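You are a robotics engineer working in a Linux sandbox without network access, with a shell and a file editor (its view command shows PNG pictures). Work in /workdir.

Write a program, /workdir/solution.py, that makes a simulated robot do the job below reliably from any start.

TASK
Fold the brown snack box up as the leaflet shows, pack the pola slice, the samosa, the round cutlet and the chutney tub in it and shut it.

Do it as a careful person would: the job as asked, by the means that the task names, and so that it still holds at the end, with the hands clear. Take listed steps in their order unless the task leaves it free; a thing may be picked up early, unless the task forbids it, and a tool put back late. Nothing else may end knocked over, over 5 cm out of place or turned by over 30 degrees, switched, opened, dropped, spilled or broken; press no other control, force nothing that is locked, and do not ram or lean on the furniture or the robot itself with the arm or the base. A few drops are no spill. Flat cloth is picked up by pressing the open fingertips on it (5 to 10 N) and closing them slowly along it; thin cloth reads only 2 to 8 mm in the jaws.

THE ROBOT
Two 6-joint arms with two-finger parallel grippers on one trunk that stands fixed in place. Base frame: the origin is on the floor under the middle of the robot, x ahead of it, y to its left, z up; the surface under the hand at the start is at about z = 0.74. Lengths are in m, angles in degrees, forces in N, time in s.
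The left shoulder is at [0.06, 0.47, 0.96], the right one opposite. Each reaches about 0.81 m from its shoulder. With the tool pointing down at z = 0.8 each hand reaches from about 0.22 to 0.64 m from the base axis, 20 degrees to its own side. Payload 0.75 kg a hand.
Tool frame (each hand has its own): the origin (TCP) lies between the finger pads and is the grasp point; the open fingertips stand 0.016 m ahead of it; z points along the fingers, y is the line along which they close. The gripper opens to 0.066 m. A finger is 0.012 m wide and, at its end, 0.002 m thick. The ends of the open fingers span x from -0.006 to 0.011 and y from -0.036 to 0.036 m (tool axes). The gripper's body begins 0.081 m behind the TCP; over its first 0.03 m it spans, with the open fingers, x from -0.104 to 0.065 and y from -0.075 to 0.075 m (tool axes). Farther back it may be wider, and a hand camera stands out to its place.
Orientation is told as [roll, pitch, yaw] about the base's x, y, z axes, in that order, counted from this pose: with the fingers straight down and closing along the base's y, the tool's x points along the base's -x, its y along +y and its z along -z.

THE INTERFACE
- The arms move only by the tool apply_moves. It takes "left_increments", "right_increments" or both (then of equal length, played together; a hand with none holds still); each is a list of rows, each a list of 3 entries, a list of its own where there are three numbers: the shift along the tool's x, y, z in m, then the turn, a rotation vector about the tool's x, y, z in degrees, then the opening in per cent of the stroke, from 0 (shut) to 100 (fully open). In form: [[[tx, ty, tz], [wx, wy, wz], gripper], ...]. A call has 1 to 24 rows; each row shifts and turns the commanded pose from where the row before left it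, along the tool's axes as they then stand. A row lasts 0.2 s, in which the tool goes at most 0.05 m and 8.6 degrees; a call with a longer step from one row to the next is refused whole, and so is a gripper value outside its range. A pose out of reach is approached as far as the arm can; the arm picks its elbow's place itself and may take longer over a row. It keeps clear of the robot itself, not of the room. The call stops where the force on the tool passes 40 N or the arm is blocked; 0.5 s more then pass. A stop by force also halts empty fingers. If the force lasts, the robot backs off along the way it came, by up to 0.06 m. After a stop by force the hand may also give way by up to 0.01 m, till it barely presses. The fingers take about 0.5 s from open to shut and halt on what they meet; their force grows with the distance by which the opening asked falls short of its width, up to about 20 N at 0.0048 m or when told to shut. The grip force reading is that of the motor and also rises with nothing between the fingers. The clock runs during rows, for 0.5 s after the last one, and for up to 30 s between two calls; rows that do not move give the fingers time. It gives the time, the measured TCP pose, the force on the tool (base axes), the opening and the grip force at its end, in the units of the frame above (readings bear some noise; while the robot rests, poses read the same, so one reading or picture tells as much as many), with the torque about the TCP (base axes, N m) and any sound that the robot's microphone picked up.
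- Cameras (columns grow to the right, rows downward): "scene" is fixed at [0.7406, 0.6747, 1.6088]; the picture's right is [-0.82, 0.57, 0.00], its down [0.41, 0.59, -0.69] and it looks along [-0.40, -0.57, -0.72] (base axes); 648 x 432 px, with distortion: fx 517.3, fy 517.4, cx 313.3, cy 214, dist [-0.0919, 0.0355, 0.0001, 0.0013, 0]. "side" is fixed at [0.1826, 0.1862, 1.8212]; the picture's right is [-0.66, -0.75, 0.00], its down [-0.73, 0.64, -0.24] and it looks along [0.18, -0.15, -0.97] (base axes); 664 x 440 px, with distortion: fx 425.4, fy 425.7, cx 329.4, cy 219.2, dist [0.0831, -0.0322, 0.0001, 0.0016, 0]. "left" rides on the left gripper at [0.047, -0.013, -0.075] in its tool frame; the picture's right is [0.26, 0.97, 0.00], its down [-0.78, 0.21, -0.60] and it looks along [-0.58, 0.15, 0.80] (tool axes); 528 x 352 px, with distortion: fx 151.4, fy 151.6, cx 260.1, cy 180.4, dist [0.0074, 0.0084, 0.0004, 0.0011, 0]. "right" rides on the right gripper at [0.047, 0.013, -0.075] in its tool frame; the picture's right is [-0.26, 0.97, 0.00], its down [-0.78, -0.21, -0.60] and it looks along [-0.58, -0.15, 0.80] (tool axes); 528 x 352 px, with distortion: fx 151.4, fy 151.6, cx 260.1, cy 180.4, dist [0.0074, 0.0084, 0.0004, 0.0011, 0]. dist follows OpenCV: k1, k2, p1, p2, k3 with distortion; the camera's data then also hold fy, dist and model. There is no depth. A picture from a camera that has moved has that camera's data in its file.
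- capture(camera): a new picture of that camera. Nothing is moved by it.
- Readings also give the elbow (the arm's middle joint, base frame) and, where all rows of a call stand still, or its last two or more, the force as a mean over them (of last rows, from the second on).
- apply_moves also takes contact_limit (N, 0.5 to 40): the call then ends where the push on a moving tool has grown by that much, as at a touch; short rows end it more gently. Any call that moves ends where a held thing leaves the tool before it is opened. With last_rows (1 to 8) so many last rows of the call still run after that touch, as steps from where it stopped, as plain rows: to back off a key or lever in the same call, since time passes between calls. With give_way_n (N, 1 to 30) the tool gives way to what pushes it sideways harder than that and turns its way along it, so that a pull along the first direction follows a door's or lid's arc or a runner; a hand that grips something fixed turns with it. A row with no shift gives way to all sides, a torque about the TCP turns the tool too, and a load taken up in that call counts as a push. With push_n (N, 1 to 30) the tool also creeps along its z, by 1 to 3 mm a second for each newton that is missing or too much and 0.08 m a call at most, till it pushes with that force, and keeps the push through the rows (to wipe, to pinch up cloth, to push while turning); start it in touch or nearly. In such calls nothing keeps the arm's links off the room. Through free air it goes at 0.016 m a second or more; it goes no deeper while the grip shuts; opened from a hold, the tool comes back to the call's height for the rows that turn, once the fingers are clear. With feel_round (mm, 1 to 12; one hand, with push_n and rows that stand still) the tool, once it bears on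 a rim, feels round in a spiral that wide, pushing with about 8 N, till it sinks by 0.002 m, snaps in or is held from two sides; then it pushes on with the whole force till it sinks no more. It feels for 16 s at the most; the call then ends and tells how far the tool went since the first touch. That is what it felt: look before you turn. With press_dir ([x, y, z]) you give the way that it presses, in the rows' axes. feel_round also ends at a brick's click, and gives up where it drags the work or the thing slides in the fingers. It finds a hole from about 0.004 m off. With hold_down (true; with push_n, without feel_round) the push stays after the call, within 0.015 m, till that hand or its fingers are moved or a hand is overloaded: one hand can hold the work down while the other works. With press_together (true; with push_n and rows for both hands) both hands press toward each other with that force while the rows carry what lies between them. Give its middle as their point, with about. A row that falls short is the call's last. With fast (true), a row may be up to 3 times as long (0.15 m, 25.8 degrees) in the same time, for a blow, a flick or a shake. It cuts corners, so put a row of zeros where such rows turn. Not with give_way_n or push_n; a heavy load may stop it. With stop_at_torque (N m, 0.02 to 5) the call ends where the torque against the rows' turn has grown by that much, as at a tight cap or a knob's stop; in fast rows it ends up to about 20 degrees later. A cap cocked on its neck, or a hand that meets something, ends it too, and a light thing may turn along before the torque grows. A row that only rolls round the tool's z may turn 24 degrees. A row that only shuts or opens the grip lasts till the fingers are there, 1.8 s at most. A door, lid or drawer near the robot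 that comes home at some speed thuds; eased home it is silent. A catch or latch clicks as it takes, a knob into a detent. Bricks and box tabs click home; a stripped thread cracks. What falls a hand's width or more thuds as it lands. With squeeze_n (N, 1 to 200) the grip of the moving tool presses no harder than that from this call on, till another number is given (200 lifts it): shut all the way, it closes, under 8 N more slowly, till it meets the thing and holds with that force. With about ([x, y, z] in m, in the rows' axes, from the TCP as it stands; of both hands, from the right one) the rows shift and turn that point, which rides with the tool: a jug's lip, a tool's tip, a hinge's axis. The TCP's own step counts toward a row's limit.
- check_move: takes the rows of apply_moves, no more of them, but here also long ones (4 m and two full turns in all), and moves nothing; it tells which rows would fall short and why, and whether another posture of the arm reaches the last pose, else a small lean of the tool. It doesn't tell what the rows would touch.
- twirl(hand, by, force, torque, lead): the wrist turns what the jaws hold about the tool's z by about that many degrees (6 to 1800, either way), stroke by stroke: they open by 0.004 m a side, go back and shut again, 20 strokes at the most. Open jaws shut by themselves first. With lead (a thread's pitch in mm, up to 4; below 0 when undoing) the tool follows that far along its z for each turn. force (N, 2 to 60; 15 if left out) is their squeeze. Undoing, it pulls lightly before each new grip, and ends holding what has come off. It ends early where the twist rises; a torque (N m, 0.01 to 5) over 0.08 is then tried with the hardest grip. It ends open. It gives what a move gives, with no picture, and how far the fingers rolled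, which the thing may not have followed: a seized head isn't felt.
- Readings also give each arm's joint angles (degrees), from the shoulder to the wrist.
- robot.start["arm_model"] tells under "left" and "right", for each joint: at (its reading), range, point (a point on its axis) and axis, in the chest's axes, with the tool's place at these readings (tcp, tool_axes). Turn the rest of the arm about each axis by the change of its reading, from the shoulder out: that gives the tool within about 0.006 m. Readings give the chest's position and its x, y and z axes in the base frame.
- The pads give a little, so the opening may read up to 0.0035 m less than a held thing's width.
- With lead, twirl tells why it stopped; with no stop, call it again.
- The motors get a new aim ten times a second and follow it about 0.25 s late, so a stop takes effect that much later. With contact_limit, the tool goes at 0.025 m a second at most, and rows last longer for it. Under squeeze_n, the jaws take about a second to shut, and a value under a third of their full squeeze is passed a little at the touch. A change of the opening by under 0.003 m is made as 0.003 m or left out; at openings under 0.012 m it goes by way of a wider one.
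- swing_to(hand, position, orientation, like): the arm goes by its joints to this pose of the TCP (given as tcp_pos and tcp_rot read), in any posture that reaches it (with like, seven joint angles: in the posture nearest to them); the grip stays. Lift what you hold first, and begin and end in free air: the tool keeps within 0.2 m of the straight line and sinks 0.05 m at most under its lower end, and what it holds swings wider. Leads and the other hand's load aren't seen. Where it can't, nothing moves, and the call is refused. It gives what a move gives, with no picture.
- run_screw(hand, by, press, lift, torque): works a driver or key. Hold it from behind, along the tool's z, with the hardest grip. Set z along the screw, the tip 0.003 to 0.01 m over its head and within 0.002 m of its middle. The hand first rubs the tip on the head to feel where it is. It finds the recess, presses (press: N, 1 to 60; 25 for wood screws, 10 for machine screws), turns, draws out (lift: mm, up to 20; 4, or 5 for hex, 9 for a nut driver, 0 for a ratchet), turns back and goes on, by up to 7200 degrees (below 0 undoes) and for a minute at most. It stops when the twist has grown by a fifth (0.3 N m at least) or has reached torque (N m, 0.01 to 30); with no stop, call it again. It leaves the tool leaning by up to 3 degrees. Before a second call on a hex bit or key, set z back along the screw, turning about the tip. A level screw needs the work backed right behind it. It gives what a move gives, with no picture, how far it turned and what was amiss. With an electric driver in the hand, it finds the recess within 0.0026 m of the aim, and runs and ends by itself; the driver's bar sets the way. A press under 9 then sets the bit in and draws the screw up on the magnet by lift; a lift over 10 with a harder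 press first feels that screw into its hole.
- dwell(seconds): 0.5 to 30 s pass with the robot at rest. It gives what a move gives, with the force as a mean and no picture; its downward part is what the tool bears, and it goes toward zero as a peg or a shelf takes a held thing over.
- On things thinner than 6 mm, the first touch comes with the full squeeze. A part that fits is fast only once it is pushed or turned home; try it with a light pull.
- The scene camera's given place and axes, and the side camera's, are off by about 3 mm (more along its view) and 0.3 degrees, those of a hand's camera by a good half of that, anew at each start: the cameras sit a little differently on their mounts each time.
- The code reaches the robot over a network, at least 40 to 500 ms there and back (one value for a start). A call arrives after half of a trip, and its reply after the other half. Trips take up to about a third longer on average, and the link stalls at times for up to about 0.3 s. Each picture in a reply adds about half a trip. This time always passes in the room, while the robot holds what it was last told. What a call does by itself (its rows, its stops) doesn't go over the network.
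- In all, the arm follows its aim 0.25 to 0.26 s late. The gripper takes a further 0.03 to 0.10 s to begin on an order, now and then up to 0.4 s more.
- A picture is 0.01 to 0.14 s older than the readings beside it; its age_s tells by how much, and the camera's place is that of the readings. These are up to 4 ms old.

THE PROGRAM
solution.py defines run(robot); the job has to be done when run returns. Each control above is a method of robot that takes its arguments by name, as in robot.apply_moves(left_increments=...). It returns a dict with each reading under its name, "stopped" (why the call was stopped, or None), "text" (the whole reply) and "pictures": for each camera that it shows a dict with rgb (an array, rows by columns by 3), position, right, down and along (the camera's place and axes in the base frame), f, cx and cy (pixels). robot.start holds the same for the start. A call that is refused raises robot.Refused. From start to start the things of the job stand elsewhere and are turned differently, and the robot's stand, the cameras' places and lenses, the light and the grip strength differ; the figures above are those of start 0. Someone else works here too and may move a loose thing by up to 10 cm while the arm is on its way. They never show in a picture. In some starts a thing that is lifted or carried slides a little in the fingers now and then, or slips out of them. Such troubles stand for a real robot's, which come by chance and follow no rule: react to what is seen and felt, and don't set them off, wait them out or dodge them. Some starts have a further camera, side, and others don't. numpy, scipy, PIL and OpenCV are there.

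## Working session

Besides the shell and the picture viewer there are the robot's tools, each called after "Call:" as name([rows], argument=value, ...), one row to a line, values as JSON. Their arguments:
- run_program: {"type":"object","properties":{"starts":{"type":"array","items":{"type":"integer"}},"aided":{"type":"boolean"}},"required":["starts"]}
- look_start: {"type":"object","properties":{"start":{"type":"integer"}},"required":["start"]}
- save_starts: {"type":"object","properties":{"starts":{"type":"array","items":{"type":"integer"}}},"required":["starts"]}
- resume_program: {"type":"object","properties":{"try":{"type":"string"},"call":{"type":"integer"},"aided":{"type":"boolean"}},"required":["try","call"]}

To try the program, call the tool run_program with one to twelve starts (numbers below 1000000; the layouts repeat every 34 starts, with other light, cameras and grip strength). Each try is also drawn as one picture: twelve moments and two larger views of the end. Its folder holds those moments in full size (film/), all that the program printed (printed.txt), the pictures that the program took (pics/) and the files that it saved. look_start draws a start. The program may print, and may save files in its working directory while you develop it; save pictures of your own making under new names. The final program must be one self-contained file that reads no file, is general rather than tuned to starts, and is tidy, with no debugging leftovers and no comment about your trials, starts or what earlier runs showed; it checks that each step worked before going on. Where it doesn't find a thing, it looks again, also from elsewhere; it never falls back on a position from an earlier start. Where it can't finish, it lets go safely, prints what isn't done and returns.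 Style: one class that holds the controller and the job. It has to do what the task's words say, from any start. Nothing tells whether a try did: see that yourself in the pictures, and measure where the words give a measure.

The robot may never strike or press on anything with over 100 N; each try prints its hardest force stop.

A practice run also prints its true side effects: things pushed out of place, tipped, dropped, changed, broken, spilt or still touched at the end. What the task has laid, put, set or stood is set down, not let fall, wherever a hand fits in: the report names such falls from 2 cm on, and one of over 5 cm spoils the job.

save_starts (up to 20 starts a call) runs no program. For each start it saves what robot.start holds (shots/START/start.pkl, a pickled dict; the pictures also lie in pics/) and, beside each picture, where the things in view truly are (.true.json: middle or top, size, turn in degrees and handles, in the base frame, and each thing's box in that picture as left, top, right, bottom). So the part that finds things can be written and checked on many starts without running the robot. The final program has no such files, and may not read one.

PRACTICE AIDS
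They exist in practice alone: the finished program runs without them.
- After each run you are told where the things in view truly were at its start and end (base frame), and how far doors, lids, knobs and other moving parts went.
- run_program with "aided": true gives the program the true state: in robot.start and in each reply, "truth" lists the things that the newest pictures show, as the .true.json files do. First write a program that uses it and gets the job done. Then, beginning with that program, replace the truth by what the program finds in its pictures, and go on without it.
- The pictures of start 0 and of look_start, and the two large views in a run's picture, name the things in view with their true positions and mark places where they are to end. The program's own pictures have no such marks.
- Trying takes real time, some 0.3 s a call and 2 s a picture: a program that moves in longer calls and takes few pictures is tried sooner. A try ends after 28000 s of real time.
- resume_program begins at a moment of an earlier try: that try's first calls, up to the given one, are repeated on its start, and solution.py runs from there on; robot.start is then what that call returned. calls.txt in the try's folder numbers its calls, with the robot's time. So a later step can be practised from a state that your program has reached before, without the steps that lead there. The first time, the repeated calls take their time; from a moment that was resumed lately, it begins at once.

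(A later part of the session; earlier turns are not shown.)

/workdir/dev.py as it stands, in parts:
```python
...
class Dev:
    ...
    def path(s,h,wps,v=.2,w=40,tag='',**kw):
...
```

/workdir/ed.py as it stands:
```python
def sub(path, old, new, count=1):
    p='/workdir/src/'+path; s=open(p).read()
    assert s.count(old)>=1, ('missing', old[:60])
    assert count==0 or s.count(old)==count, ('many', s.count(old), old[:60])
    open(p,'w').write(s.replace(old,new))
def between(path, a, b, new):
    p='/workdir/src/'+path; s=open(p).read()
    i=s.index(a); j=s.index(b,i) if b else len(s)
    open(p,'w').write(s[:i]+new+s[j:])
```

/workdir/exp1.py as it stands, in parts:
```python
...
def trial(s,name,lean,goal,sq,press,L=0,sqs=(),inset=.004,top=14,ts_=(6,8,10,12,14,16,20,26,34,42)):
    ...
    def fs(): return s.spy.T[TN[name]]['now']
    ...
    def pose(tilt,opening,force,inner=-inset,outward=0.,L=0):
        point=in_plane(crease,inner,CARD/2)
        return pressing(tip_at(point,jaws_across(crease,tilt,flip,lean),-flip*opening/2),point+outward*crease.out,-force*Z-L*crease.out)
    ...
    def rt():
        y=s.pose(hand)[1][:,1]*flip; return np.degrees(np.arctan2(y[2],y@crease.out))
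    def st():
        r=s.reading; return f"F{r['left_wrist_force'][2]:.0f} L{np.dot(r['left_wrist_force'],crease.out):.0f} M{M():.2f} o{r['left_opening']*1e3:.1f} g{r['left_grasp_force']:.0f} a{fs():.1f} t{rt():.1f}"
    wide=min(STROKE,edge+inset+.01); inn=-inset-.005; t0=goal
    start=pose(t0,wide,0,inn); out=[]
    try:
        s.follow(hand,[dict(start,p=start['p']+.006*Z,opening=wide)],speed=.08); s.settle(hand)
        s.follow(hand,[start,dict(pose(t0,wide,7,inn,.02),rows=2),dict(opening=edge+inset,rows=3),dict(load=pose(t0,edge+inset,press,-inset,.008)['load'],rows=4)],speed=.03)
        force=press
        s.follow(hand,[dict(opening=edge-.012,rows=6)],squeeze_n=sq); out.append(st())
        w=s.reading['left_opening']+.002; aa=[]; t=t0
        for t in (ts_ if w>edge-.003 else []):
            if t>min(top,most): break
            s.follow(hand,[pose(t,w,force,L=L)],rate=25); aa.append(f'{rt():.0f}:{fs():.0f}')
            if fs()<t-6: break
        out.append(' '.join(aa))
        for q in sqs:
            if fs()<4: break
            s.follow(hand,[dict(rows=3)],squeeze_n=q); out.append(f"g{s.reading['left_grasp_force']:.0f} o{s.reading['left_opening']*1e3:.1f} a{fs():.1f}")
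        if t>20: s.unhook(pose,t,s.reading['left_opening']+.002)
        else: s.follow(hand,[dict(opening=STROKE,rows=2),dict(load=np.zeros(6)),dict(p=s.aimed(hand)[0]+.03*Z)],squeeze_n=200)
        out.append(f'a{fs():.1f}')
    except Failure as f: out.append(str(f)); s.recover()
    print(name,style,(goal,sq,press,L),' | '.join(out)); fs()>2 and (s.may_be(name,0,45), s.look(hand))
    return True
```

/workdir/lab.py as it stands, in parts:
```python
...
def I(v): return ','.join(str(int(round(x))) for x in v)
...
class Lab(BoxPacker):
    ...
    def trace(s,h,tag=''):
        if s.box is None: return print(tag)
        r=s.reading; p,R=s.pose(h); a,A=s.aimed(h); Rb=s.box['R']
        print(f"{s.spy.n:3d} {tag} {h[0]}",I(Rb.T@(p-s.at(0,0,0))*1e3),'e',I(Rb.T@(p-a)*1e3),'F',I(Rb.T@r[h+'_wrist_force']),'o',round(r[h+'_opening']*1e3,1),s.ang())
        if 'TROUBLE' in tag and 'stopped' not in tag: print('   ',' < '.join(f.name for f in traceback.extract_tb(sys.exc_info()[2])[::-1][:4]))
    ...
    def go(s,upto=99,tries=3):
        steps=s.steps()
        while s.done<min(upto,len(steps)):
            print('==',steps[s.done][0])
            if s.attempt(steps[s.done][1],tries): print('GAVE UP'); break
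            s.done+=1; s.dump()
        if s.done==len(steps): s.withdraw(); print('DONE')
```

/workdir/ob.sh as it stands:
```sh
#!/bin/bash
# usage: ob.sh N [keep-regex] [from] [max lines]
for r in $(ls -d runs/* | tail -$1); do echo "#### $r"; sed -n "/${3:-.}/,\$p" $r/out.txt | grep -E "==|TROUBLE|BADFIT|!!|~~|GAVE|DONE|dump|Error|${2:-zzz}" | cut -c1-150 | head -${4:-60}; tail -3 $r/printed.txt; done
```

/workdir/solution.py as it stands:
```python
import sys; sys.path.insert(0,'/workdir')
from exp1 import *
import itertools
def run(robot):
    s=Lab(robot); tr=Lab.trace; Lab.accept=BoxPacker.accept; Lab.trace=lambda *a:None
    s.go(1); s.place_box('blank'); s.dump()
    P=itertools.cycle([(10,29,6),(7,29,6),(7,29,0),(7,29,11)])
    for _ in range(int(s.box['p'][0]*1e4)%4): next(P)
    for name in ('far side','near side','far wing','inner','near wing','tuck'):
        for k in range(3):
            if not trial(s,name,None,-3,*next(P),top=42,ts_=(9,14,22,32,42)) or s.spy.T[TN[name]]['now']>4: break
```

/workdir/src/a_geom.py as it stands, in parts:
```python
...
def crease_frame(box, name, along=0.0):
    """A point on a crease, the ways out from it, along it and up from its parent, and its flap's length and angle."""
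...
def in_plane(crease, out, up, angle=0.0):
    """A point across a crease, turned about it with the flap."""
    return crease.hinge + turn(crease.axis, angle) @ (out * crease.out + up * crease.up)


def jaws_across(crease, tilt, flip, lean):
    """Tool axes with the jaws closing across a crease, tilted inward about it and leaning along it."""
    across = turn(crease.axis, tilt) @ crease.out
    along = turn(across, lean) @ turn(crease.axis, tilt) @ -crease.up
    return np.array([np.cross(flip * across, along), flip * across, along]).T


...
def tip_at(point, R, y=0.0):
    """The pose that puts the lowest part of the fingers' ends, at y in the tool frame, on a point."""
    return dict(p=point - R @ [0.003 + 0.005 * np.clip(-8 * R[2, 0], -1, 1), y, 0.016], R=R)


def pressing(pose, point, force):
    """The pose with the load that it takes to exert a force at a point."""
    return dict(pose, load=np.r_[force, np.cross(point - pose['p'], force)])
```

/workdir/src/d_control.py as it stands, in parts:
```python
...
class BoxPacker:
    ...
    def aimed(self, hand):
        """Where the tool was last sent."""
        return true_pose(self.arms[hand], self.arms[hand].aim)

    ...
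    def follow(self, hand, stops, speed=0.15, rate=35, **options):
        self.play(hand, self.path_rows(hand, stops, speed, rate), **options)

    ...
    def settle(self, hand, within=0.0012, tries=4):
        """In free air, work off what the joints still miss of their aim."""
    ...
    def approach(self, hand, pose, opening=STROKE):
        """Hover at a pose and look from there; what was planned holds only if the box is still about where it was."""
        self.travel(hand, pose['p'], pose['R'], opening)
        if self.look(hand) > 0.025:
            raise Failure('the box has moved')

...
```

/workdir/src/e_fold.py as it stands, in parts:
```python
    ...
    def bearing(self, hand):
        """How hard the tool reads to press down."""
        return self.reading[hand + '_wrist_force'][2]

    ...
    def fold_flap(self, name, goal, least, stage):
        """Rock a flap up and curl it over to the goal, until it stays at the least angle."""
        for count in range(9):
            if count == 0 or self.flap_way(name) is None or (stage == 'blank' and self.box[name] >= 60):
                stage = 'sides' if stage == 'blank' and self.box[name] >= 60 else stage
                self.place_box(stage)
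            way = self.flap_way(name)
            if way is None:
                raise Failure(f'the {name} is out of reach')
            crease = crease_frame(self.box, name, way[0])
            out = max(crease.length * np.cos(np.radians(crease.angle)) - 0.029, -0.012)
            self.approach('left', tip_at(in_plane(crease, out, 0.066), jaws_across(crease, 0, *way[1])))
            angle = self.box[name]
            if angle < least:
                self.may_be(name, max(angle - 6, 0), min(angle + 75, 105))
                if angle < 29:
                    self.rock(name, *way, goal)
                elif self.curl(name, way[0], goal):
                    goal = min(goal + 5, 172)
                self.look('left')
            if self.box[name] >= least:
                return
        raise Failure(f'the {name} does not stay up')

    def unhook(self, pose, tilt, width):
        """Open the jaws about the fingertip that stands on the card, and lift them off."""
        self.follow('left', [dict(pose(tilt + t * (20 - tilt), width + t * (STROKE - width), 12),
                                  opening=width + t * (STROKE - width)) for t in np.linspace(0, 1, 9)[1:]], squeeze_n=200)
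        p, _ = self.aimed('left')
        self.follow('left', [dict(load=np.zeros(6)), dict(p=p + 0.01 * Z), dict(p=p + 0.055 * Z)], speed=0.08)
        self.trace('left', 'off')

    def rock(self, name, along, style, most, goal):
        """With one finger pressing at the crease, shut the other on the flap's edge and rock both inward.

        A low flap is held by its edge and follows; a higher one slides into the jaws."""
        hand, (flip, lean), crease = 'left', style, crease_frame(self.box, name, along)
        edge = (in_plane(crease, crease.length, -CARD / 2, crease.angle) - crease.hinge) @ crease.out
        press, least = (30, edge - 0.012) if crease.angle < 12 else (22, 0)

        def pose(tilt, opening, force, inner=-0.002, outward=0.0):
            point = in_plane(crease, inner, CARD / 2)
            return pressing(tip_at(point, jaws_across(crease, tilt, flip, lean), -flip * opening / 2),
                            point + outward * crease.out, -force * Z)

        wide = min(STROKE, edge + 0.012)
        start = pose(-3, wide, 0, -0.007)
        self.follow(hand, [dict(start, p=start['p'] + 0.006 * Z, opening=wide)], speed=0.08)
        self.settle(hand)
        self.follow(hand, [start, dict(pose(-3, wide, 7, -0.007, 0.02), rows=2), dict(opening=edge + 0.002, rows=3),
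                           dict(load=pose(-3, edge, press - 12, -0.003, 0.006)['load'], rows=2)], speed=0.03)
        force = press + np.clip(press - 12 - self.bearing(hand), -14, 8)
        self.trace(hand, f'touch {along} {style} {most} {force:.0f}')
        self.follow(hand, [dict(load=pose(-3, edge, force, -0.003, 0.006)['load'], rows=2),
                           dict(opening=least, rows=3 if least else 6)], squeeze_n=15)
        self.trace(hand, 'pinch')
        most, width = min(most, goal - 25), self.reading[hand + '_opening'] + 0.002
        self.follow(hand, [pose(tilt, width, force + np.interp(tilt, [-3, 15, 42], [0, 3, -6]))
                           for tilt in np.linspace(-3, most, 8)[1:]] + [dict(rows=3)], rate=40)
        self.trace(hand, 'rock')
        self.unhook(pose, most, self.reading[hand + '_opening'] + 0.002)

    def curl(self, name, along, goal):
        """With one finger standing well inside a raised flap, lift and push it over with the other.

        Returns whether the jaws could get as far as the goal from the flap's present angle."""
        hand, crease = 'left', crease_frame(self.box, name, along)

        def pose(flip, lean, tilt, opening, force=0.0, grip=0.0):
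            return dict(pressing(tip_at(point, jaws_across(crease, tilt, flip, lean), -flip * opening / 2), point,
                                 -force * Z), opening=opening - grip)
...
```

Call:
run_program(starts=[17,8,12], aided=true)

```text
start 17: the program crashed; ended at 161 s after 82 calls; force stops 0; side effects: none; picture: runs/076_start17/film.png
truly, at the start (base frame, m): brown snack box middle [0.393, 0.122, 0.741], turned 32.0 degrees; pola slice middle [0.539, -0.193, 0.761], turned -101.0 degrees; brown snack box inside top [0.392, 0.124, 0.743], turned 32.0 degrees; samosa middle [0.458, -0.177, 0.759], turned -101.0 degrees; round cutlet middle [0.375, -0.16, 0.759], turned 79.0 degrees; chutney tub middle [0.294, -0.144, 0.761], turned -101.0 degrees; small white board middle [0.416, -0.169, 0.745], turned -101.0 degrees; brown snack box left front ear middle [0.358, -0.05, 0.741], turned to -0.0 degrees (shut 90.0, open 0.0); brown snack box left side middle [0.291, 0.058, 0.741], turned to 0.0 degrees (shut 90.0, open 0.0); brown snack box back wall middle [0.327, 0.229, 0.741], turned to -0.0 degrees (shut 90.0, open 0.0); brown snack box left back ear middle [0.225, 0.165, 0.741], turned to 0.0 degrees (shut 90.0, open 0.0); brown snack box inner wall middle [0.488, -0.031, 0.741], turned to 0.0 degrees (shut 90.0, open 0.0); brown snack box wall top middle [0.474, -0.008, 0.741], turned to -0.0 degrees (shut 90.0, open 0.0); brown snack box front wall middle [0.46, 0.015, 0.741], turned to -0.0 degrees (shut 90.0, open 0.0); brown snack box right side middle [0.496, 0.186, 0.741], turned to 0.0 degrees (shut 90.0, open 0.0); brown snack box right back ear middle [0.429, 0.292, 0.741], turned to 0.0 degrees (shut 90.0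, open 0.0)
truly, at the end (base frame, m): brown snack box middle [0.394, 0.136, 0.741], turned 34.0 degrees; pola slice middle [0.539, -0.193, 0.761], turned -101.0 degrees; brown snack box inside top [0.393, 0.137, 0.743], turned 34.0 degrees; samosa middle [0.458, -0.178, 0.759], turned -101.0 degrees; round cutlet middle [0.375, -0.161, 0.759], turned 79.0 degrees; chutney tub middle [0.294, -0.145, 0.761], turned -101.0 degrees; brown snack box right lid wing middle [0.345, 0.405, 0.742], turned to 0.1 degrees (shut 90.0, open 0.0); brown snack box lid middle [0.256, 0.339, 0.742], turned to -0.0 degrees (shut 90.0, open 0.0); brown snack box right back ear middle [0.423, 0.307, 0.744], turned to 0.4 degrees (shut 90.0, open 0.0); brown snack box back wall middle [0.324, 0.24, 0.742], turned to 0.0 degrees (shut 90.0, open 0.0); brown snack box lid flap middle [0.19, 0.435, 0.742], turned to 0.0 degrees (shut 90.0, open 0.0); brown snack box left lid wing middle [0.162, 0.28, 0.742], turned to 0.1 degrees (shut 90.0, open 0.0); brown snack box left back ear middle [0.224, 0.172, 0.742], turned to 0.7 degrees (shut 90.0, open 0.0); brown snack box right side middle [0.494, 0.204, 0.744], turned to 4.8 degrees (shut 90.0, open 0.0); brown snack box left side middle [0.295, 0.068, 0.742], turned to 0.5 degrees (shut 90.0, open 0.0); green napkin middle [0.538, -0.414, 0.763], its own corners [[0.553, -0.417, 0.741], [0.571, -0.31, 0.741], [0.506, -0.345, 0.754], [0.521, -0.533, 0.741]], 23% lying open
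truly, parts that move: brown snack box left front ear turns from 90 (shut) to 0 (open) degrees: -0 at the start, -0 to 0.6 on the way, 0.5 at the end; brown snack box left side turns from 90 (shut) to 0 (open) degrees: 0 at the start, 0 to 0.9 on the way, 0.5 at the end; brown snack box back wall turns from 90 (shut) to 0 (open) degrees: -0 at the start, -0 to 0.2 on the way, 0 at the end; brown snack box left back ear turns from 90 (shut) to 0 (open) degrees: 0 at the start, 0 to 0.7 on the way, 0.7 at the end; brown snack box inner wall turns from 90 (shut) to 0 (open) degrees: 0 at the start, 0 to 0.1 on the way, 0.1 at the end; brown snack box wall top turns from 90 (shut) to 0 (open) degrees: -0 at the start, -0 to 0.2 on the way, 0.2 at the end; brown snack box front wall turns from 90 (shut) to 0 (open) degrees: -0 at the start, -0 to 0.6 on the way, 0.4 at the end; brown snack box right side turns from 90 (shut) to 0 (open) degrees: 0 at the start, 0 to 17.9 on the way, 4.8 at the end
Traceback (most recent call last):
  File "solution.py", line 11, in run
    if not trial(s,name,None,-3,*next(P),top=42,ts_=(9,14,22,32,42)) or s.spy.T[TN[name]]['now']>4: break
           ~~~~~^^^^^^^^^^^^^^^^^^^^^^^^^^^^^^^^^^^^^^^^^^^^^^^^^^^^
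  File "/workdir/exp1.py", line 8, in trial
    s.approach(hand,tip_at(in_plane(crease,edge-.029,.066),jaws_across(crease,0,*style)))
    ~~~~~~~~~~^^^^^^^^^^^^^^^^^^^^^^^^^^^^^^^^^^^^^^^^^^^^^^^^^^^^^^^^^^^^^^^^^^^^^^^^^^^
  File "ALL", line 1026, in approach
lab.Failure: the box has moved

start 8: the program ran to its end; ended at 328 s after 154 calls; force stops 2, the hardest at 51 N; side effects: none; picture: runs/076_start8/film.png
truly, at the start (base frame, m): brown snack box middle [0.432, 0.145, 0.741], turned 23.0 degrees; pola slice middle [0.533, -0.151, 0.761], turned -89.0 degrees; brown snack box inside top [0.431, 0.146, 0.743], turned 23.0 degrees; samosa middle [0.45, -0.153, 0.759], turned -89.0 degrees; round cutlet middle [0.366, -0.153, 0.759], turned 91.0 degrees; chutney tub middle [0.283, -0.154, 0.761], turned -89.0 degrees; small white board middle [0.408, -0.153, 0.745], turned -89.0 degrees; brown snack box left side middle [0.321, 0.097, 0.741], turned to 0.0 degrees (shut 90.0, open 0.0); brown snack box left back ear middle [0.271, 0.212, 0.741], turned to 0.0 degrees (shut 90.0, open 0.0); green napkin middle [0.638, -0.414, 0.763], its own corners [[0.653, -0.417, 0.741], [0.671, -0.31, 0.741], [0.606, -0.345, 0.754], [0.621, -0.533, 0.741]], 23% lying open; brown snack box left front ear middle [0.372, -0.02, 0.741], turned to -0.0 degrees (shut 90.0, open 0.0); brown snack box back wall middle [0.381, 0.26, 0.741], turned to -0.0 degrees (shut 90.0, open 0.0); brown snack box front wall middle [0.482, 0.03, 0.741], turned to -0.0 degrees (shut 90.0, open 0.0); brown snack box wall top middle [0.493, 0.004, 0.741], turned to -0.0 degrees (shut 90.0, open 0.0); brown snack box inner wall middle [0.503, -0.02, 0.741], turned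 to 0.0 degrees (shut 90.0, open 0.0); brown snack box right side middle [0.542, 0.193, 0.741], turned to 0.0 degrees (shut 90.0, open 0.0)
truly, at the end (base frame, m): brown snack box middle [0.427, 0.151, 0.742], turned 29.0 degrees; pola slice middle [0.533, -0.151, 0.761], turned -89.0 degrees; brown snack box inside top [0.426, 0.153, 0.743], turned 29.0 degrees; samosa middle [0.45, -0.153, 0.759], turned -89.0 degrees; round cutlet middle [0.366, -0.153, 0.759], turned 91.0 degrees; chutney tub middle [0.283, -0.154, 0.761], turned -89.0 degrees; brown snack box lid flap middle [0.252, 0.468, 0.747], turned to 16.2 degrees (shut 90.0, open 0.0); brown snack box lid middle [0.308, 0.367, 0.741], turned to 0.0 degrees (shut 90.0, open 0.0); brown snack box right lid wing middle [0.403, 0.423, 0.742], turned to 0.9 degrees (shut 90.0, open 0.0); brown snack box left lid wing middle [0.209, 0.316, 0.742], turned to 0.4 degrees (shut 90.0, open 0.0); brown snack box back wall middle [0.366, 0.261, 0.742], turned to -0.0 degrees (shut 90.0, open 0.0); brown snack box right back ear middle [0.471, 0.319, 0.746], turned to 0.0 degrees (shut 90.0, open 0.0); brown snack box left back ear middle [0.262, 0.203, 0.749], turned to 0.0 degrees (shut 90.0, open 0.0); brown snack box right side middle [0.532, 0.209, 0.746], turned to 10.2 degrees (shut 90.0, open 0.0); brown snack box left side middle [0.322, 0.094, 0.749], turned to 17.7 degrees (shut 90.0, open 0.0); small white board middle [0.408, -0.153, 0.745], turned -89.0 degrees
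truly, parts that move: brown snack box left side turns from 90 (shut) to 0 (open) degrees: 0 at the start, 0 to 43.5 on the way, 17.7 at the end; brown snack box left back ear turns from 90 (shut) to 0 (open) degrees: 0 at the start, 0 to 0.2 on the way, 0 at the end; brown snack box left front ear turns from 90 (shut) to 0 (open) degrees: -0 at the start, -0 to -0 on the way, -0 at the end; brown snack box back wall turns from 90 (shut) to 0 (open) degrees: -0 at the start, -0.3 to 0.1 on the way, -0 at the end; brown snack box front wall turns from 90 (shut) to 0 (open) degrees: -0 at the start, -0 to 0.3 on the way, 0 at the end; brown snack box wall top turns from 90 (shut) to 0 (open) degrees: -0 at the start, -0 to -0 on the way, 0 at the end; brown snack box inner wall turns from 90 (shut) to 0 (open) degrees: 0 at the start, 0 to 0 on the way, 0 at the end; brown snack box right side turns from 90 (shut) to 0 (open) degrees: 0 at the start, 0 to 26.7 on the way, 10.2 at the end

start 12: the program ran to its end; ended at 169 s after 94 calls; force stops 0; side effects: none; picture: runs/076_start12/film.png
truly, at the start (base frame, m): brown snack box middle [0.33, 0.108, 0.741], turned 7.0 degrees; pola slice middle [0.32, -0.241, 0.761], turned 88.0 degrees; brown snack box inside top [0.33, 0.109, 0.743], turned 7.0 degrees; samosa middle [0.402, -0.244, 0.759], turned 88.0 degrees; round cutlet middle [0.487, -0.247, 0.759], turned -92.0 degrees; chutney tub middle [0.569, -0.251, 0.761], turned 88.0 degrees; brown snack box front wall middle [0.346, -0.017, 0.741], turned to -0.0 degrees (shut 90.0, open 0.0); brown snack box left front ear middle [0.227, -0.034, 0.741], turned to -0.0 degrees (shut 90.0, open 0.0); brown snack box wall top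 middle [0.35, -0.044, 0.741], turned to -0.0 degrees (shut 90.0, open 0.0); brown snack box inner wall middle [0.353, -0.071, 0.741], turned to 0.0 degrees (shut 90.0, open 0.0); small white board middle [0.445, -0.246, 0.745], turned 88.0 degrees; brown snack box left side middle [0.211, 0.092, 0.741], turned to 0.0 degrees (shut 90.0, open 0.0); brown snack box right front ear middle [0.466, -0.003, 0.741], turned to -0.0 degrees (shut 90.0, open 0.0); brown snack box right side middle [0.45, 0.123, 0.741], turned to 0.0 degrees (shut 90.0, open 0.0); brown snack box back wall middle [0.314, 0.232, 0.741], turned to -0.0 degrees (shut 90.0, open 0.0); brown snack box left back ear middle [0.195, 0.216, 0.741], turned to 0.0 degrees (shut 90.0, open 0.0)
truly, at the end (base frame, m): brown snack box middle [0.363, 0.101, 0.741], turned 10.0 degrees; pola slice middle [0.32, -0.241, 0.761], turned 88.0 degrees; brown snack box inside top [0.363, 0.102, 0.743], turned 10.0 degrees; samosa middle [0.402, -0.244, 0.759], turned 88.0 degrees; round cutlet middle [0.487, -0.247, 0.759], turned -92.0 degrees; chutney tub middle [0.569, -0.251, 0.761], turned 88.0 degrees; brown snack box lid flap middle [0.298, 0.456, 0.749], turned to 22.6 degrees (shut 90.0, open 0.0); brown snack box lid middle [0.319, 0.343, 0.741], turned to -0.0 degrees (shut 90.0, open 0.0); brown snack box right lid wing middle [0.427, 0.366, 0.744], turned to 8.6 degrees (shut 90.0, open 0.0); brown snack box left lid wing middle [0.209, 0.326, 0.742], turned to 0.3 degrees (shut 90.0, open 0.0); brown snack box back wall middle [0.34, 0.224, 0.741], turned to -0.0 degrees (shut 90.0, open 0.0); brown snack box right back ear middle [0.458, 0.245, 0.747], turned to 0.4 degrees (shut 90.0, open 0.0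); brown snack box left back ear middle [0.222, 0.202, 0.742], turned to 0.3 degrees (shut 90.0, open 0.0); small white board middle [0.445, -0.246, 0.745], turned 88.0 degrees; green napkin middle [0.588, -0.464, 0.763], its own corners [[0.603, -0.467, 0.741], [0.621, -0.36, 0.741], [0.556, -0.395, 0.754], [0.571, -0.583, 0.741]], 23% lying open; brown snack box right side middle [0.481, 0.122, 0.747], turned to 13.5 degrees (shut 90.0, open 0.0)
truly, parts that move: brown snack box front wall turns from 90 (shut) to 0 (open) degrees: -0 at the start, -0 to 0.3 on the way, 0.2 at the end; brown snack box left front ear turns from 90 (shut) to 0 (open) degrees: -0 at the start, -0 to -0 on the way, 0 at the end; brown snack box wall top turns from 90 (shut) to 0 (open) degrees: -0 at the start, -0 to -0 on the way, -0 at the end; brown snack box inner wall turns from 90 (shut) to 0 (open) degrees: 0 at the start, 0 to 0 on the way, -0 at the end; brown snack box left side turns from 90 (shut) to 0 (open) degrees: 0 at the start, 0 to 0.3 on the way, 0.3 at the end; brown snack box right front ear turns from 90 (shut) to 0 (open) degrees: -0 at the start, -0 to -0 on the way, 0 at the end; brown snack box right side turns from 90 (shut) to 0 (open) degrees: 0 at the start, 0 to 37 on the way, 13.5 at the end; brown snack box back wall turns from 90 (shut) to 0 (open) degrees: -0 at the start, -0.1 to 0.1 on the way, -0 at the end
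```

```bash
cd /workdir; ./ob.sh 3 '\|' . 24
```

```text
#### runs/076_start12
== finding the blank
dump 24 step 1 real 22s
dump 32 step 1 real 31s
far side (1, 0) (-3, 7, 29, 0) F29 L1 M-0.70 o53.0 g7 a0.5 t-3.1 | 9:13 13:0 | a0.2
far side (1, 0) (-3, 7, 29, 11) F31 L1 M-0.80 o53.8 g6 a0.5 t-2.7 | 8:12 13:18 21:26 31:37 40:14 | a13.5
far wing (1, 10) (-3, 7, 29, 6) F29 L-4 M-0.69 o44.5 g4 a0.3 t-3.1 | 9:14 13:19 21:27 31:9 | a8.6
tuck (1, 0) (-3, 10, 29, 6) F37 L1 M-0.72 o46.4 g8 a0.4 t-3.1 | 9:14 13:20 22:30 31:41 41:53 | a22.6
#### runs/076_start17
== finding the blank
dump 25 step 1 real 24s
dump 25 step 1 real 25s
far side (1, 0) (-3, 7, 29, 11) F26 L1 M-0.73 o51.5 g7 a0.1 t-3.1 | 7:0 | a0.4
far side (1, 0) (-3, 10, 29, 6) F26 L1 M-0.84 o52.1 g8 a0.5 t-2.8 | 8:13 13:18 21:5 | a4.8
near side (-1, -10) (-3, 7, 29, 6) F29 L-2 M-0.56 o49.4 g5 a0.2 t-2.7 | 9:0 | a0.5
near side (-1, -10) (-3, 7, 29, 0) F31 L-1 M-0.15 o49.8 g6 a0.5 t-2.7 | 9:1 | a0.9
near side (-1, -10) (-3, 7, 29, 11) F26 L-0 M-0.48 o52.8 g7 a0.8 t-2.6 | 8:0 | a0.5
    ~~~~~~~~~~^^^^^^^^^^^^^^^^^^^^^^^^^^^^^^^^^^^^^^^^^^^^^^^^^^^^^^^^^^^^^^^^^^^^^^^^^^^
  File "ALL", line 1026, in approach
lab.Failure: the box has moved
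#### runs/076_start8
== finding the blank
dump 24 step 1 real 25s
dump 24 step 1 real 25s
far side (1, 0) (-3, 7, 29, 6) F26 L-0 M-0.77 o52.5 g5 a0.2 t-3.3 | 8:13 13:18 21:27 30:10 | a10.2
near side (-1, 0) (-3, 7, 29, 0) F33 L1 M-0.17 o50.5 g8 a0.1 t-2.6 | 9:1 | a1.1
near side (-1, 0) (-3, 7, 29, 11) F32 L0 M-0.44 o50.2 g6 a1.1 t-2.7 | 8:11 13:16 21:24 30:34 40:44 | a17.8
far wing (1, 0) (-3, 10, 29, 6) F28 L2 M-0.62 o45.8 g9 a1.1 t-3.1 | 8:14 13:0 | a0.4
far wing (1, 0) (-3, 7, 29, 6) F28 L2 M-0.69 o45.8 g7 a0.2 t-3.1 | 8:12 12:0 | a0.4
far wing (1, 0) (-3, 7, 29, 0) F28 L-2 M-0.75 o44.9 g6 a0.4 t-3.4 | 8:0 | a0.4
   !! 111 apply_moves stopped in row 1 (left hand): the force on the tool passed its limit at 51 N (the readings []
tuck (1, 10) (-3, 7, 29, 6) F31 L-3 M-0.04 o46.1 g7 a0.1 t-3.1 | 9:0 | the left arm was stopped
   !! 130 apply_moves stopped in row 1 (left hand): the force on the tool passed its limit at 50 N (the readings []
tuck (1, 20) (-3, 7, 29, 0) F32 L3 M-0.49 o45.5 g6 a0.4 t-2.8 | 9:0 | the left arm was stopped
tuck (1, 20) (-3, 7, 29, 11) F29 L-1 M0.11 o46.1 g5 a0.1 t-3.0 | 9:14 14:20 22:29 32:41 | a16.2
```

```bash
cd /workdir; python - <<'EOF'
s=open('exp1.py').read()
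s=s.replace("        s.follow(hand,[dict(opening=edge-.012,rows=6)],squeeze_n=sq); out.append(st())\n","        s.follow(hand,[dict(opening=edge-.012,rows=4),dict(load=pose(t0,edge+inset,press,-inset,.008,L)['load'],rows=2)],squeeze_n=8); out.append(st()); p0=np.array(s.spy.T['']['centre']) if '' in s.spy.T else 0\n")
s=s.replace("s.follow(hand,[pose(t,w,force,L=L)],rate=25)","s.follow(hand,[dict(rows=1)]*(t==9)+[pose(t,w,force,L=L)],rate=25,squeeze_n=sq)")
s=s.replace("aa.append(f'{rt():.0f}:{fs():.0f}')","aa.append(f'{rt():.0f}:{fs():.0f}/{s.reading[\"left_opening\"]*1e3:.0f}')")
s=s.replace("else: s.follow(hand,[dict(opening=STROKE,rows=2),dict(load=np.zeros(6)),dict(p=s.aimed(hand)[0]+.03*Z)],squeeze_n=200)","else: s.follow(hand,[dict(load=np.zeros(6),rows=2),dict(p=s.aimed(hand)[0]+.03*Z)]); s.follow(hand,[dict(opening=STROKE,rows=2)],squeeze_n=200)")
s=s.replace("out.append(f'a{fs():.1f}')\n    except","out.append(f'a{fs():.1f} moved {I((s.spy.T[\"\"][\"centre\"]-p0)[:2]*1e3)}')\n    except")
s=s.replace("    s.approach(hand,tip_at(in_plane(crease,edge-.029,.066),jaws_across(crease,0,*style)))\n","    try: s.approach(hand,tip_at(in_plane(crease,edge-.029,.066),jaws_across(crease,0,*style)))\n    except Failure as f: print(f); return True\n")
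open('exp1.py','w').write(s)
s=open('solution.py').read()
s=s.replace("[(10,29,6),(7,29,6),(7,29,0),(7,29,11)]","[(12,29,9),(16,29,9),(12,29,13),(16,29,13)]")
open('solution.py','w').write(s)
EOF
```

```text
(no output)
```

Call:
run_program(starts=[17,8,12], aided=true)

```text
start 17: the program ran to its end; ended at 194 s after 102 calls; force stops 0; side effects: none; picture: runs/077_start17/film.png
truly, at the start (base frame, m): brown snack box middle [0.393, 0.122, 0.741], turned 32.0 degrees; pola slice middle [0.539, -0.193, 0.761], turned -101.0 degrees; brown snack box inside top [0.392, 0.124, 0.743], turned 32.0 degrees; samosa middle [0.458, -0.177, 0.759], turned -101.0 degrees; round cutlet middle [0.375, -0.16, 0.759], turned 79.0 degrees; chutney tub middle [0.294, -0.144, 0.761], turned -101.0 degrees; small white board middle [0.416, -0.169, 0.745], turned -101.0 degrees; brown snack box left front ear middle [0.358, -0.05, 0.741], turned to -0.0 degrees (shut 90.0, open 0.0); brown snack box left side middle [0.291, 0.058, 0.741], turned to 0.0 degrees (shut 90.0, open 0.0); brown snack box back wall middle [0.327, 0.229, 0.741], turned to -0.0 degrees (shut 90.0, open 0.0); brown snack box left back ear middle [0.225, 0.165, 0.741], turned to 0.0 degrees (shut 90.0, open 0.0); brown snack box inner wall middle [0.488, -0.031, 0.741], turned to 0.0 degrees (shut 90.0, open 0.0); brown snack box wall top middle [0.474, -0.008, 0.741], turned to -0.0 degrees (shut 90.0, open 0.0); brown snack box front wall middle [0.46, 0.015, 0.741], turned to -0.0 degrees (shut 90.0, open 0.0); brown snack box right side middle [0.496, 0.186, 0.741], turned to 0.0 degrees (shut 90.0, open 0.0); brown snack box right back ear middle [0.429, 0.292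, 0.741], turned to 0.0 degrees (shut 90.0, open 0.0)
truly, at the end (base frame, m): brown snack box middle [0.396, 0.131, 0.742], turned 35.0 degrees; pola slice middle [0.539, -0.194, 0.761], turned -101.0 degrees; brown snack box inside top [0.395, 0.133, 0.743], turned 35.0 degrees; samosa middle [0.457, -0.179, 0.759], turned -101.0 degrees; round cutlet middle [0.375, -0.164, 0.759], turned 79.0 degrees; chutney tub middle [0.293, -0.148, 0.761], turned -101.0 degrees; brown snack box right lid wing middle [0.342, 0.399, 0.742], turned to 0.1 degrees (shut 90.0, open 0.0); brown snack box lid middle [0.253, 0.332, 0.741], turned to 0.0 degrees (shut 90.0, open 0.0); brown snack box right back ear middle [0.421, 0.303, 0.748], turned to 0.5 degrees (shut 90.0, open 0.0); brown snack box back wall middle [0.323, 0.234, 0.742], turned to -0.0 degrees (shut 90.0, open 0.0); brown snack box lid flap middle [0.186, 0.426, 0.742], turned to 0.3 degrees (shut 90.0, open 0.0); brown snack box left lid wing middle [0.161, 0.27, 0.742], turned to 0.1 degrees (shut 90.0, open 0.0); brown snack box right side middle [0.494, 0.201, 0.748], turned to 14.6 degrees (shut 90.0, open 0.0); brown snack box left back ear middle [0.226, 0.164, 0.748], turned to 0.1 degrees (shut 90.0, open 0.0); brown snack box left side middle [0.299, 0.062, 0.748], turned to 16.0 degrees (shut 90.0, open 0.0); green napkin middle [0.538, -0.414, 0.763], its own corners [[0.553, -0.417, 0.741], [0.571, -0.31, 0.741], [0.506, -0.345, 0.754], [0.521, -0.533, 0.741]], 23% lying open
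truly, parts that move: brown snack box left front ear turns from 90 (shut) to 0 (open) degrees: -0 at the start, -0 to 0.5 on the way, 0.4 at the end; brown snack box left side turns from 90 (shut) to 0 (open) degrees: 0 at the start, 0 to 43 on the way, 16 at the end; brown snack box back wall turns from 90 (shut) to 0 (open) degrees: -0 at the start, -0.2 to 0.1 on the way, -0 at the end; brown snack box left back ear turns from 90 (shut) to 0 (open) degrees: 0 at the start, 0 to 0.1 on the way, 0.1 at the end; brown snack box inner wall turns from 90 (shut) to 0 (open) degrees: 0 at the start, 0 to 0.1 on the way, 0.1 at the end; brown snack box wall top turns from 90 (shut) to 0 (open) degrees: -0 at the start, -0 to 0.1 on the way, 0.1 at the end; brown snack box front wall turns from 90 (shut) to 0 (open) degrees: -0 at the start, -0 to 0.5 on the way, 0.4 at the end; brown snack box right side turns from 90 (shut) to 0 (open) degrees: 0 at the start, 0 to 42.8 on the way, 14.6 at the end

start 8: the program ran to its end; ended at 248 s after 118 calls; force stops 0; side effects: none; picture: runs/077_start8/film.png
truly, at the start (base frame, m): brown snack box middle [0.432, 0.145, 0.741], turned 23.0 degrees; pola slice middle [0.533, -0.151, 0.761], turned -89.0 degrees; brown snack box inside top [0.431, 0.146, 0.743], turned 23.0 degrees; samosa middle [0.45, -0.153, 0.759], turned -89.0 degrees; round cutlet middle [0.366, -0.153, 0.759], turned 91.0 degrees; chutney tub middle [0.283, -0.154, 0.761], turned -89.0 degrees; small white board middle [0.408, -0.153, 0.745], turned -89.0 degrees; brown snack box left side middle [0.321, 0.097, 0.741], turned to 0.0 degrees (shut 90.0, open 0.0); brown snack box left back ear middle [0.271, 0.212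, 0.741], turned to 0.0 degrees (shut 90.0, open 0.0); green napkin middle [0.638, -0.414, 0.763], its own corners [[0.653, -0.417, 0.741], [0.671, -0.31, 0.741], [0.606, -0.345, 0.754], [0.621, -0.533, 0.741]], 23% lying open; brown snack box left front ear middle [0.372, -0.02, 0.741], turned to -0.0 degrees (shut 90.0, open 0.0); brown snack box back wall middle [0.381, 0.26, 0.741], turned to -0.0 degrees (shut 90.0, open 0.0); brown snack box front wall middle [0.482, 0.03, 0.741], turned to -0.0 degrees (shut 90.0, open 0.0); brown snack box wall top middle [0.493, 0.004, 0.741], turned to -0.0 degrees (shut 90.0, open 0.0); brown snack box inner wall middle [0.503, -0.02, 0.741], turned to 0.0 degrees (shut 90.0, open 0.0); brown snack box right side middle [0.542, 0.193, 0.741], turned to 0.0 degrees (shut 90.0, open 0.0)
truly, at the end (base frame, m): brown snack box middle [0.425, 0.135, 0.742], turned 27.0 degrees; pola slice middle [0.533, -0.151, 0.761], turned -89.0 degrees; brown snack box inside top [0.424, 0.136, 0.743], turned 27.0 degrees; samosa middle [0.45, -0.153, 0.759], turned -89.0 degrees; round cutlet middle [0.366, -0.153, 0.759], turned 91.0 degrees; chutney tub middle [0.283, -0.154, 0.761], turned -89.0 degrees; brown snack box lid flap middle [0.262, 0.457, 0.747], turned to 15.3 degrees (shut 90.0, open 0.0); brown snack box lid middle [0.314, 0.355, 0.741], turned to 0.0 degrees (shut 90.0, open 0.0); brown snack box right lid wing middle [0.411, 0.407, 0.745], turned to 10.2 degrees (shut 90.0, open 0.0); brown snack box left lid wing middle [0.213, 0.307, 0.742], turned to 0.2 degrees (shut 90.0, open 0.0); brown snack box back wall middle [0.368, 0.247, 0.742], turned to -0.0 degrees (shut 90.0, open 0.0); brown snack box right back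 ear middle [0.475, 0.3, 0.748], turned to 0.1 degrees (shut 90.0, open 0.0); brown snack box left back ear middle [0.262, 0.193, 0.748], turned to 0.3 degrees (shut 90.0, open 0.0); brown snack box right side middle [0.532, 0.189, 0.748], turned to 15.7 degrees (shut 90.0, open 0.0); brown snack box left side middle [0.318, 0.081, 0.748], turned to 14.9 degrees (shut 90.0, open 0.0); small white board middle [0.408, -0.153, 0.745], turned -89.0 degrees
truly, parts that move: brown snack box left side turns from 90 (shut) to 0 (open) degrees: 0 at the start, 0 to 41.4 on the way, 14.9 at the end; brown snack box left back ear turns from 90 (shut) to 0 (open) degrees: 0 at the start, 0 to 0.4 on the way, 0.3 at the end; brown snack box left front ear turns from 90 (shut) to 0 (open) degrees: -0 at the start, -0 to 0.6 on the way, 0.6 at the end; brown snack box back wall turns from 90 (shut) to 0 (open) degrees: -0 at the start, -0.2 to 0.2 on the way, -0 at the end; brown snack box front wall turns from 90 (shut) to 0 (open) degrees: -0 at the start, -0 to 0.3 on the way, 0.1 at the end; brown snack box wall top turns from 90 (shut) to 0 (open) degrees: -0 at the start, -0.1 to -0 on the way, -0.1 at the end; brown snack box inner wall turns from 90 (shut) to 0 (open) degrees: 0 at the start, 0 to 0 on the way, -0 at the end; brown snack box right side turns from 90 (shut) to 0 (open) degrees: 0 at the start, 0 to 43.4 on the way, 15.7 at the end

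start 12: the program ran to its end; ended at 210 s after 117 calls; force stops 2, the hardest at 40 N; side effects: none; picture: runs/077_start12/film.png
truly, at the start (base frame, m): brown snack box middle [0.33, 0.108, 0.741], turned 7.0 degrees; pola slice middle [0.32, -0.241, 0.761], turned 88.0 degrees; brown snack box inside top [0.33, 0.109, 0.743], turned 7.0 degrees; samosa middle [0.402, -0.244, 0.759], turned 88.0 degrees; round cutlet middle [0.487, -0.247, 0.759], turned -92.0 degrees; chutney tub middle [0.569, -0.251, 0.761], turned 88.0 degrees; brown snack box front wall middle [0.346, -0.017, 0.741], turned to -0.0 degrees (shut 90.0, open 0.0); brown snack box left front ear middle [0.227, -0.034, 0.741], turned to -0.0 degrees (shut 90.0, open 0.0); brown snack box wall top middle [0.35, -0.044, 0.741], turned to -0.0 degrees (shut 90.0, open 0.0); brown snack box inner wall middle [0.353, -0.071, 0.741], turned to 0.0 degrees (shut 90.0, open 0.0); small white board middle [0.445, -0.246, 0.745], turned 88.0 degrees; brown snack box left side middle [0.211, 0.092, 0.741], turned to 0.0 degrees (shut 90.0, open 0.0); brown snack box right front ear middle [0.466, -0.003, 0.741], turned to -0.0 degrees (shut 90.0, open 0.0); brown snack box right side middle [0.45, 0.123, 0.741], turned to 0.0 degrees (shut 90.0, open 0.0); brown snack box back wall middle [0.314, 0.232, 0.741], turned to -0.0 degrees (shut 90.0, open 0.0); brown snack box left back ear middle [0.195, 0.216, 0.741], turned to 0.0 degrees (shut 90.0, open 0.0)
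truly, at the end (base frame, m): brown snack box middle [0.343, 0.093, 0.742], turned 10.0 degrees; pola slice middle [0.32, -0.241, 0.761], turned 88.0 degrees; brown snack box inside top [0.343, 0.094, 0.743], turned 10.0 degrees; samosa middle [0.402, -0.244, 0.759], turned 88.0 degrees; round cutlet middle [0.487, -0.247, 0.759], turned -92.0 degrees; chutney tub middle [0.569, -0.251, 0.761], turned 88.0 degrees; brown snack box lid flap middle [0.282, 0.448, 0.749], turned to 21.9 degrees (shut 90.0, open 0.0); brown snack box lid middle [0.301, 0.335, 0.741], turned to 0.0 degrees (shut 90.0, open 0.0); brown snack box right lid wing middle [0.41, 0.357, 0.745], turned to 10.1 degrees (shut 90.0, open 0.0); brown snack box left lid wing middle [0.191, 0.32, 0.742], turned to 0.6 degrees (shut 90.0, open 0.0); brown snack box back wall middle [0.322, 0.216, 0.742], turned to -0.0 degrees (shut 90.0, open 0.0); brown snack box right back ear middle [0.439, 0.236, 0.749], turned to 0.8 degrees (shut 90.0, open 0.0); brown snack box left back ear middle [0.203, 0.195, 0.742], turned to 0.3 degrees (shut 90.0, open 0.0); small white board middle [0.445, -0.246, 0.745], turned 88.0 degrees; green napkin middle [0.588, -0.464, 0.763], its own corners [[0.603, -0.467, 0.741], [0.621, -0.36, 0.741], [0.556, -0.395, 0.754], [0.571, -0.583, 0.741]], 23% lying open; brown snack box right side middle [0.461, 0.113, 0.748], turned to 16.8 degrees (shut 90.0, open 0.0)
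truly, parts that move: brown snack box front wall turns from 90 (shut) to 0 (open) degrees: -0 at the start, -0 to 0.5 on the way, 0.4 at the end; brown snack box left front ear turns from 90 (shut) to 0 (open) degrees: -0 at the start, -0 to 0.3 on the way, 0.3 at the end; brown snack box wall top turns from 90 (shut) to 0 (open) degrees: -0 at the start, -0.1 to -0 on the way, -0.1 at the end; brown snack box inner wall turns from 90 (shut) to 0 (open) degrees: 0 at the start, 0 to 0 on the way, -0 at the end; brown snack box left side turns from 90 (shut) to 0 (open) degrees: 0 at the start, 0 to 0.3 on the way, 0.3 at the end; brown snack box right front ear turns from 90 (shut) to 0 (open) degrees: -0 at the start, -0 to 0.4 on the way, 0.3 at the end; brown snack box right side turns from 90 (shut) to 0 (open) degrees: 0 at the start, 0 to 44.2 on the way, 16.8 at the end; brown snack box back wall turns from 90 (shut) to 0 (open) degrees: -0 at the start, -0.1 to 0.2 on the way, -0 at the end
```

```bash
cd /workdir; ./ob.sh 3 '\||has' . 24 | grep -v '==\|dump'
```

```text
#### runs/077_start12
   !! 40 apply_moves stopped in row 4 (left hand): the force on the tool passed its limit at 40 N (the readings []
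far side (1, 0) (-3, 16, 29, 9) F30 L12 M-0.55 o53.0 g9 a0.1 t-2.7 | the left arm was stopped
   !! 58 apply_moves stopped in row 4 (left hand): the force on the tool passed its limit at 40 N (the readings []
far side (1, 0) (-3, 12, 29, 13) F30 L15 M-0.21 o53.8 g8 a0.9 t-3.3 | the left arm was stopped
far side (1, 0) (-3, 16, 29, 13) F30 L18 M-0.63 o53.0 g9 a1.7 t-2.9 | 7:13/48 12:18/48 20:26/47 30:34/44 40:44/44 | a16.8 moved -16,-4
far wing (1, 10) (-3, 16, 29, 9) F30 L13 M-0.33 o45.6 g5 a0.1 t-3.0 | 8:13/45 13:19/45 21:24/37 31:10/25 | a10.1 moved -1,-3
tuck (1, 0) (-3, 12, 29, 9) F36 L13 M-0.56 o45.2 g10 a0.2 t-3.2 | 8:14/45 14:20/44 21:29/44 31:40/43 41:51/42 | a21.9 moved 5,-1
#### runs/077_start17
far side (1, 0) (-3, 16, 29, 13) F30 L16 M0.23 o51.7 g8 a0.0 t-3.2 | 7:10/46 12:15/45 20:23/45 30:32/45 40:43/44 | a14.6 moved -10,-7
near side (-1, 0) (-3, 12, 29, 9) F30 L14 M-0.41 o50.0 g8 a0.1 t-2.8 | 8:10/47 13:0/38 | a0.1 moved 13,13
near side (-1, 0) (-3, 16, 29, 9) F31 L12 M-0.16 o51.7 g8 a0.1 t-2.8 | 8:12/47 13:17/47 21:24/46 31:33/45 40:43/45 | a16.0 moved 11,11
far wing (1, 0) (-3, 12, 29, 13) F27 L13 M-0.21 o44.8 g5 a0.0 t-3.3 | 8:12/44 13:0/32 | a0.3 moved -5,-3
far wing (1, 0) (-3, 16, 29, 13) F28 L13 M-0.47 o44.2 g9 a0.3 t-3.3 | 8:12/42 13:0/27 | a0.2 moved -4,-3
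far wing (1, 0) (-3, 12, 29, 9) F31 L9 M-0.42 o44.5 g9 a0.1 t-3.0 | 8:0/27 | a0.1 moved -2,-1
#### runs/077_start8
far side (1, 0) (-3, 16, 29, 9) F23 L14 M-0.06 o52.8 g9 a-0.0 t-3.3 | 7:12/49 12:17/49 20:24/45 30:33/44 40:43/44 | a15.7 moved -13,-6
near side (-1, 0) (-3, 12, 29, 13) F31 L17 M0.36 o48.1 g5 a0.2 t-2.6 | 7:10/45 13:15/45 20:22/45 30:32/45 39:41/45 | a14.9 moved 10,7
far wing (1, 10) (-3, 16, 29, 13) F29 L14 M-0.30 o44.1 g9 a0.1 t-2.9 | 7:2/26 | a1.4 moved -5,-6
far wing (1, 10) (-3, 12, 29, 9) F30 L13 M-0.51 o44.7 g9 a1.5 t-3.0 | 8:14/44 13:18/44 21:4/27 | a4.0 moved 2,-3
far wing (1, 0) (-3, 16, 29, 9) F29 L11 M-0.52 o44.4 g9 a4.6 t-3.2 | 8:18/44 13:23/44 21:25/37 30:33/37 40:10/25 | a10.1 moved -2,-2
tuck (1, 10) (-3, 12, 29, 9) F33 L12 M0.05 o45.8 g5 a0.4 t-3.0 | 9:14/45 14:20/45 21:29/44 31:40/43 | a15.3 moved 2,1
```

```bash
cd /workdir; python - <<'EOF'
from ed import *
between('src/e_fold.py','    def rock(self','    def curl(self','''    def rock(self, name, along, style, most, goal, nudge):
        """With one finger pressing at the crease, shut the other on the flap's edge and rock both inward.

        A low flap follows by friction, for which the outer finger must reach down to the table and the arm
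        pushes inward as well; a higher one slides into the jaws."""
        hand, (flip, lean), crease = 'left', style, crease_frame(self.box, name, along)
        edge = (in_plane(crease, crease.length, -CARD / 2, crease.angle) - crease.hinge) @ crease.out
        press, push, inset, least = (27, 8, 0.004, edge - 0.012) if crease.angle < 12 else (22, 0, 0.002, 0)
        level = nudge - np.degrees(0.0028 / (edge + inset)) if crease.angle < 4 else -3

        def pose(tilt, opening, force, push=0.0, inset=inset, outward=0.008):
            point = in_plane(crease, -inset, CARD / 2)
            return pressing(tip_at(point, jaws_across(crease, tilt, flip, lean), -flip * opening / 2),
                            point + outward * crease.out, -force * Z - push * crease.out)

        wide = min(STROKE, edge + inset + 0.01)
        start = pose(level, wide, 0, 0, inset + 0.005)
        self.follow(hand, [dict(start, p=start['p'] + 0.006 * Z, opening=wide)], speed=0.08)
        self.settle(hand)
        self.follow(hand, [start, dict(pose(level, wide, 7, 0, inset + 0.005, 0.02), rows=2), dict(opening=edge + inset, rows=3),
                           dict(load=pose(level, edge, press - 7)['load'], rows=3)], speed=0.03)
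        force = press + np.clip(0.6 * (press - 7 - self.bearing(hand)), -9, 6)
        level += np.clip(level - np.degrees(np.arcsin(flip * self.pose(hand)[1][2, 1])), -1.5, 1.5)
        self.trace(hand, f'touch {along} {style} {most} {force:.0f} {level:.1f}')
        self.follow(hand, [dict(pose(level, edge + inset, force), rows=2), dict(opening=least, rows=4 if push else 6),
                           dict(load=pose(level, edge, force, push)['load'], rows=2)], squeeze_n=8 if push else 15)
        self.trace(hand, f'pinch {np.degrees(np.arcsin(flip * self.pose(hand)[1][2, 1])):.1f}')
        most, width = min(most, goal - 25), self.reading[hand + '_opening'] + 0.002
        self.follow(hand, [dict(rows=1)] + [pose(tilt, width, force - max(tilt - 15, 0) / 7, push)
                                            for tilt in np.linspace(level, most, 10)[1:]] + [dict(rows=3)], squeeze_n=15)
        self.trace(hand, 'rock')
        self.unhook(pose, most, self.reading[hand + '_opening'] + 0.002)

''')
sub('src/e_fold.py','self.rock(name, *way, goal)','self.rock(name, *way, goal, (0, -0.4, 0.3)[count % 3])')
sub('src/e_fold.py','for count in range(9):','for count in range(12):')
EOF
cat > solution.py <<'EOF'
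import sys; sys.path.insert(0,'/workdir')
from lab import *
def run(robot):
    s=Lab(robot); s.go(4,3)
EOF
```

```text
Traceback (most recent call last):
  File "<stdin>", line 2, in <module>
  File "/workdir/ed.py", line 7, in between
    p='/workdir/src/'+path; s=open(p).read()
                              ~~~~^^^
FileNotFoundError: [Errno 2] No such file or directory: '/workdir/src/src/e_fold.py'
```

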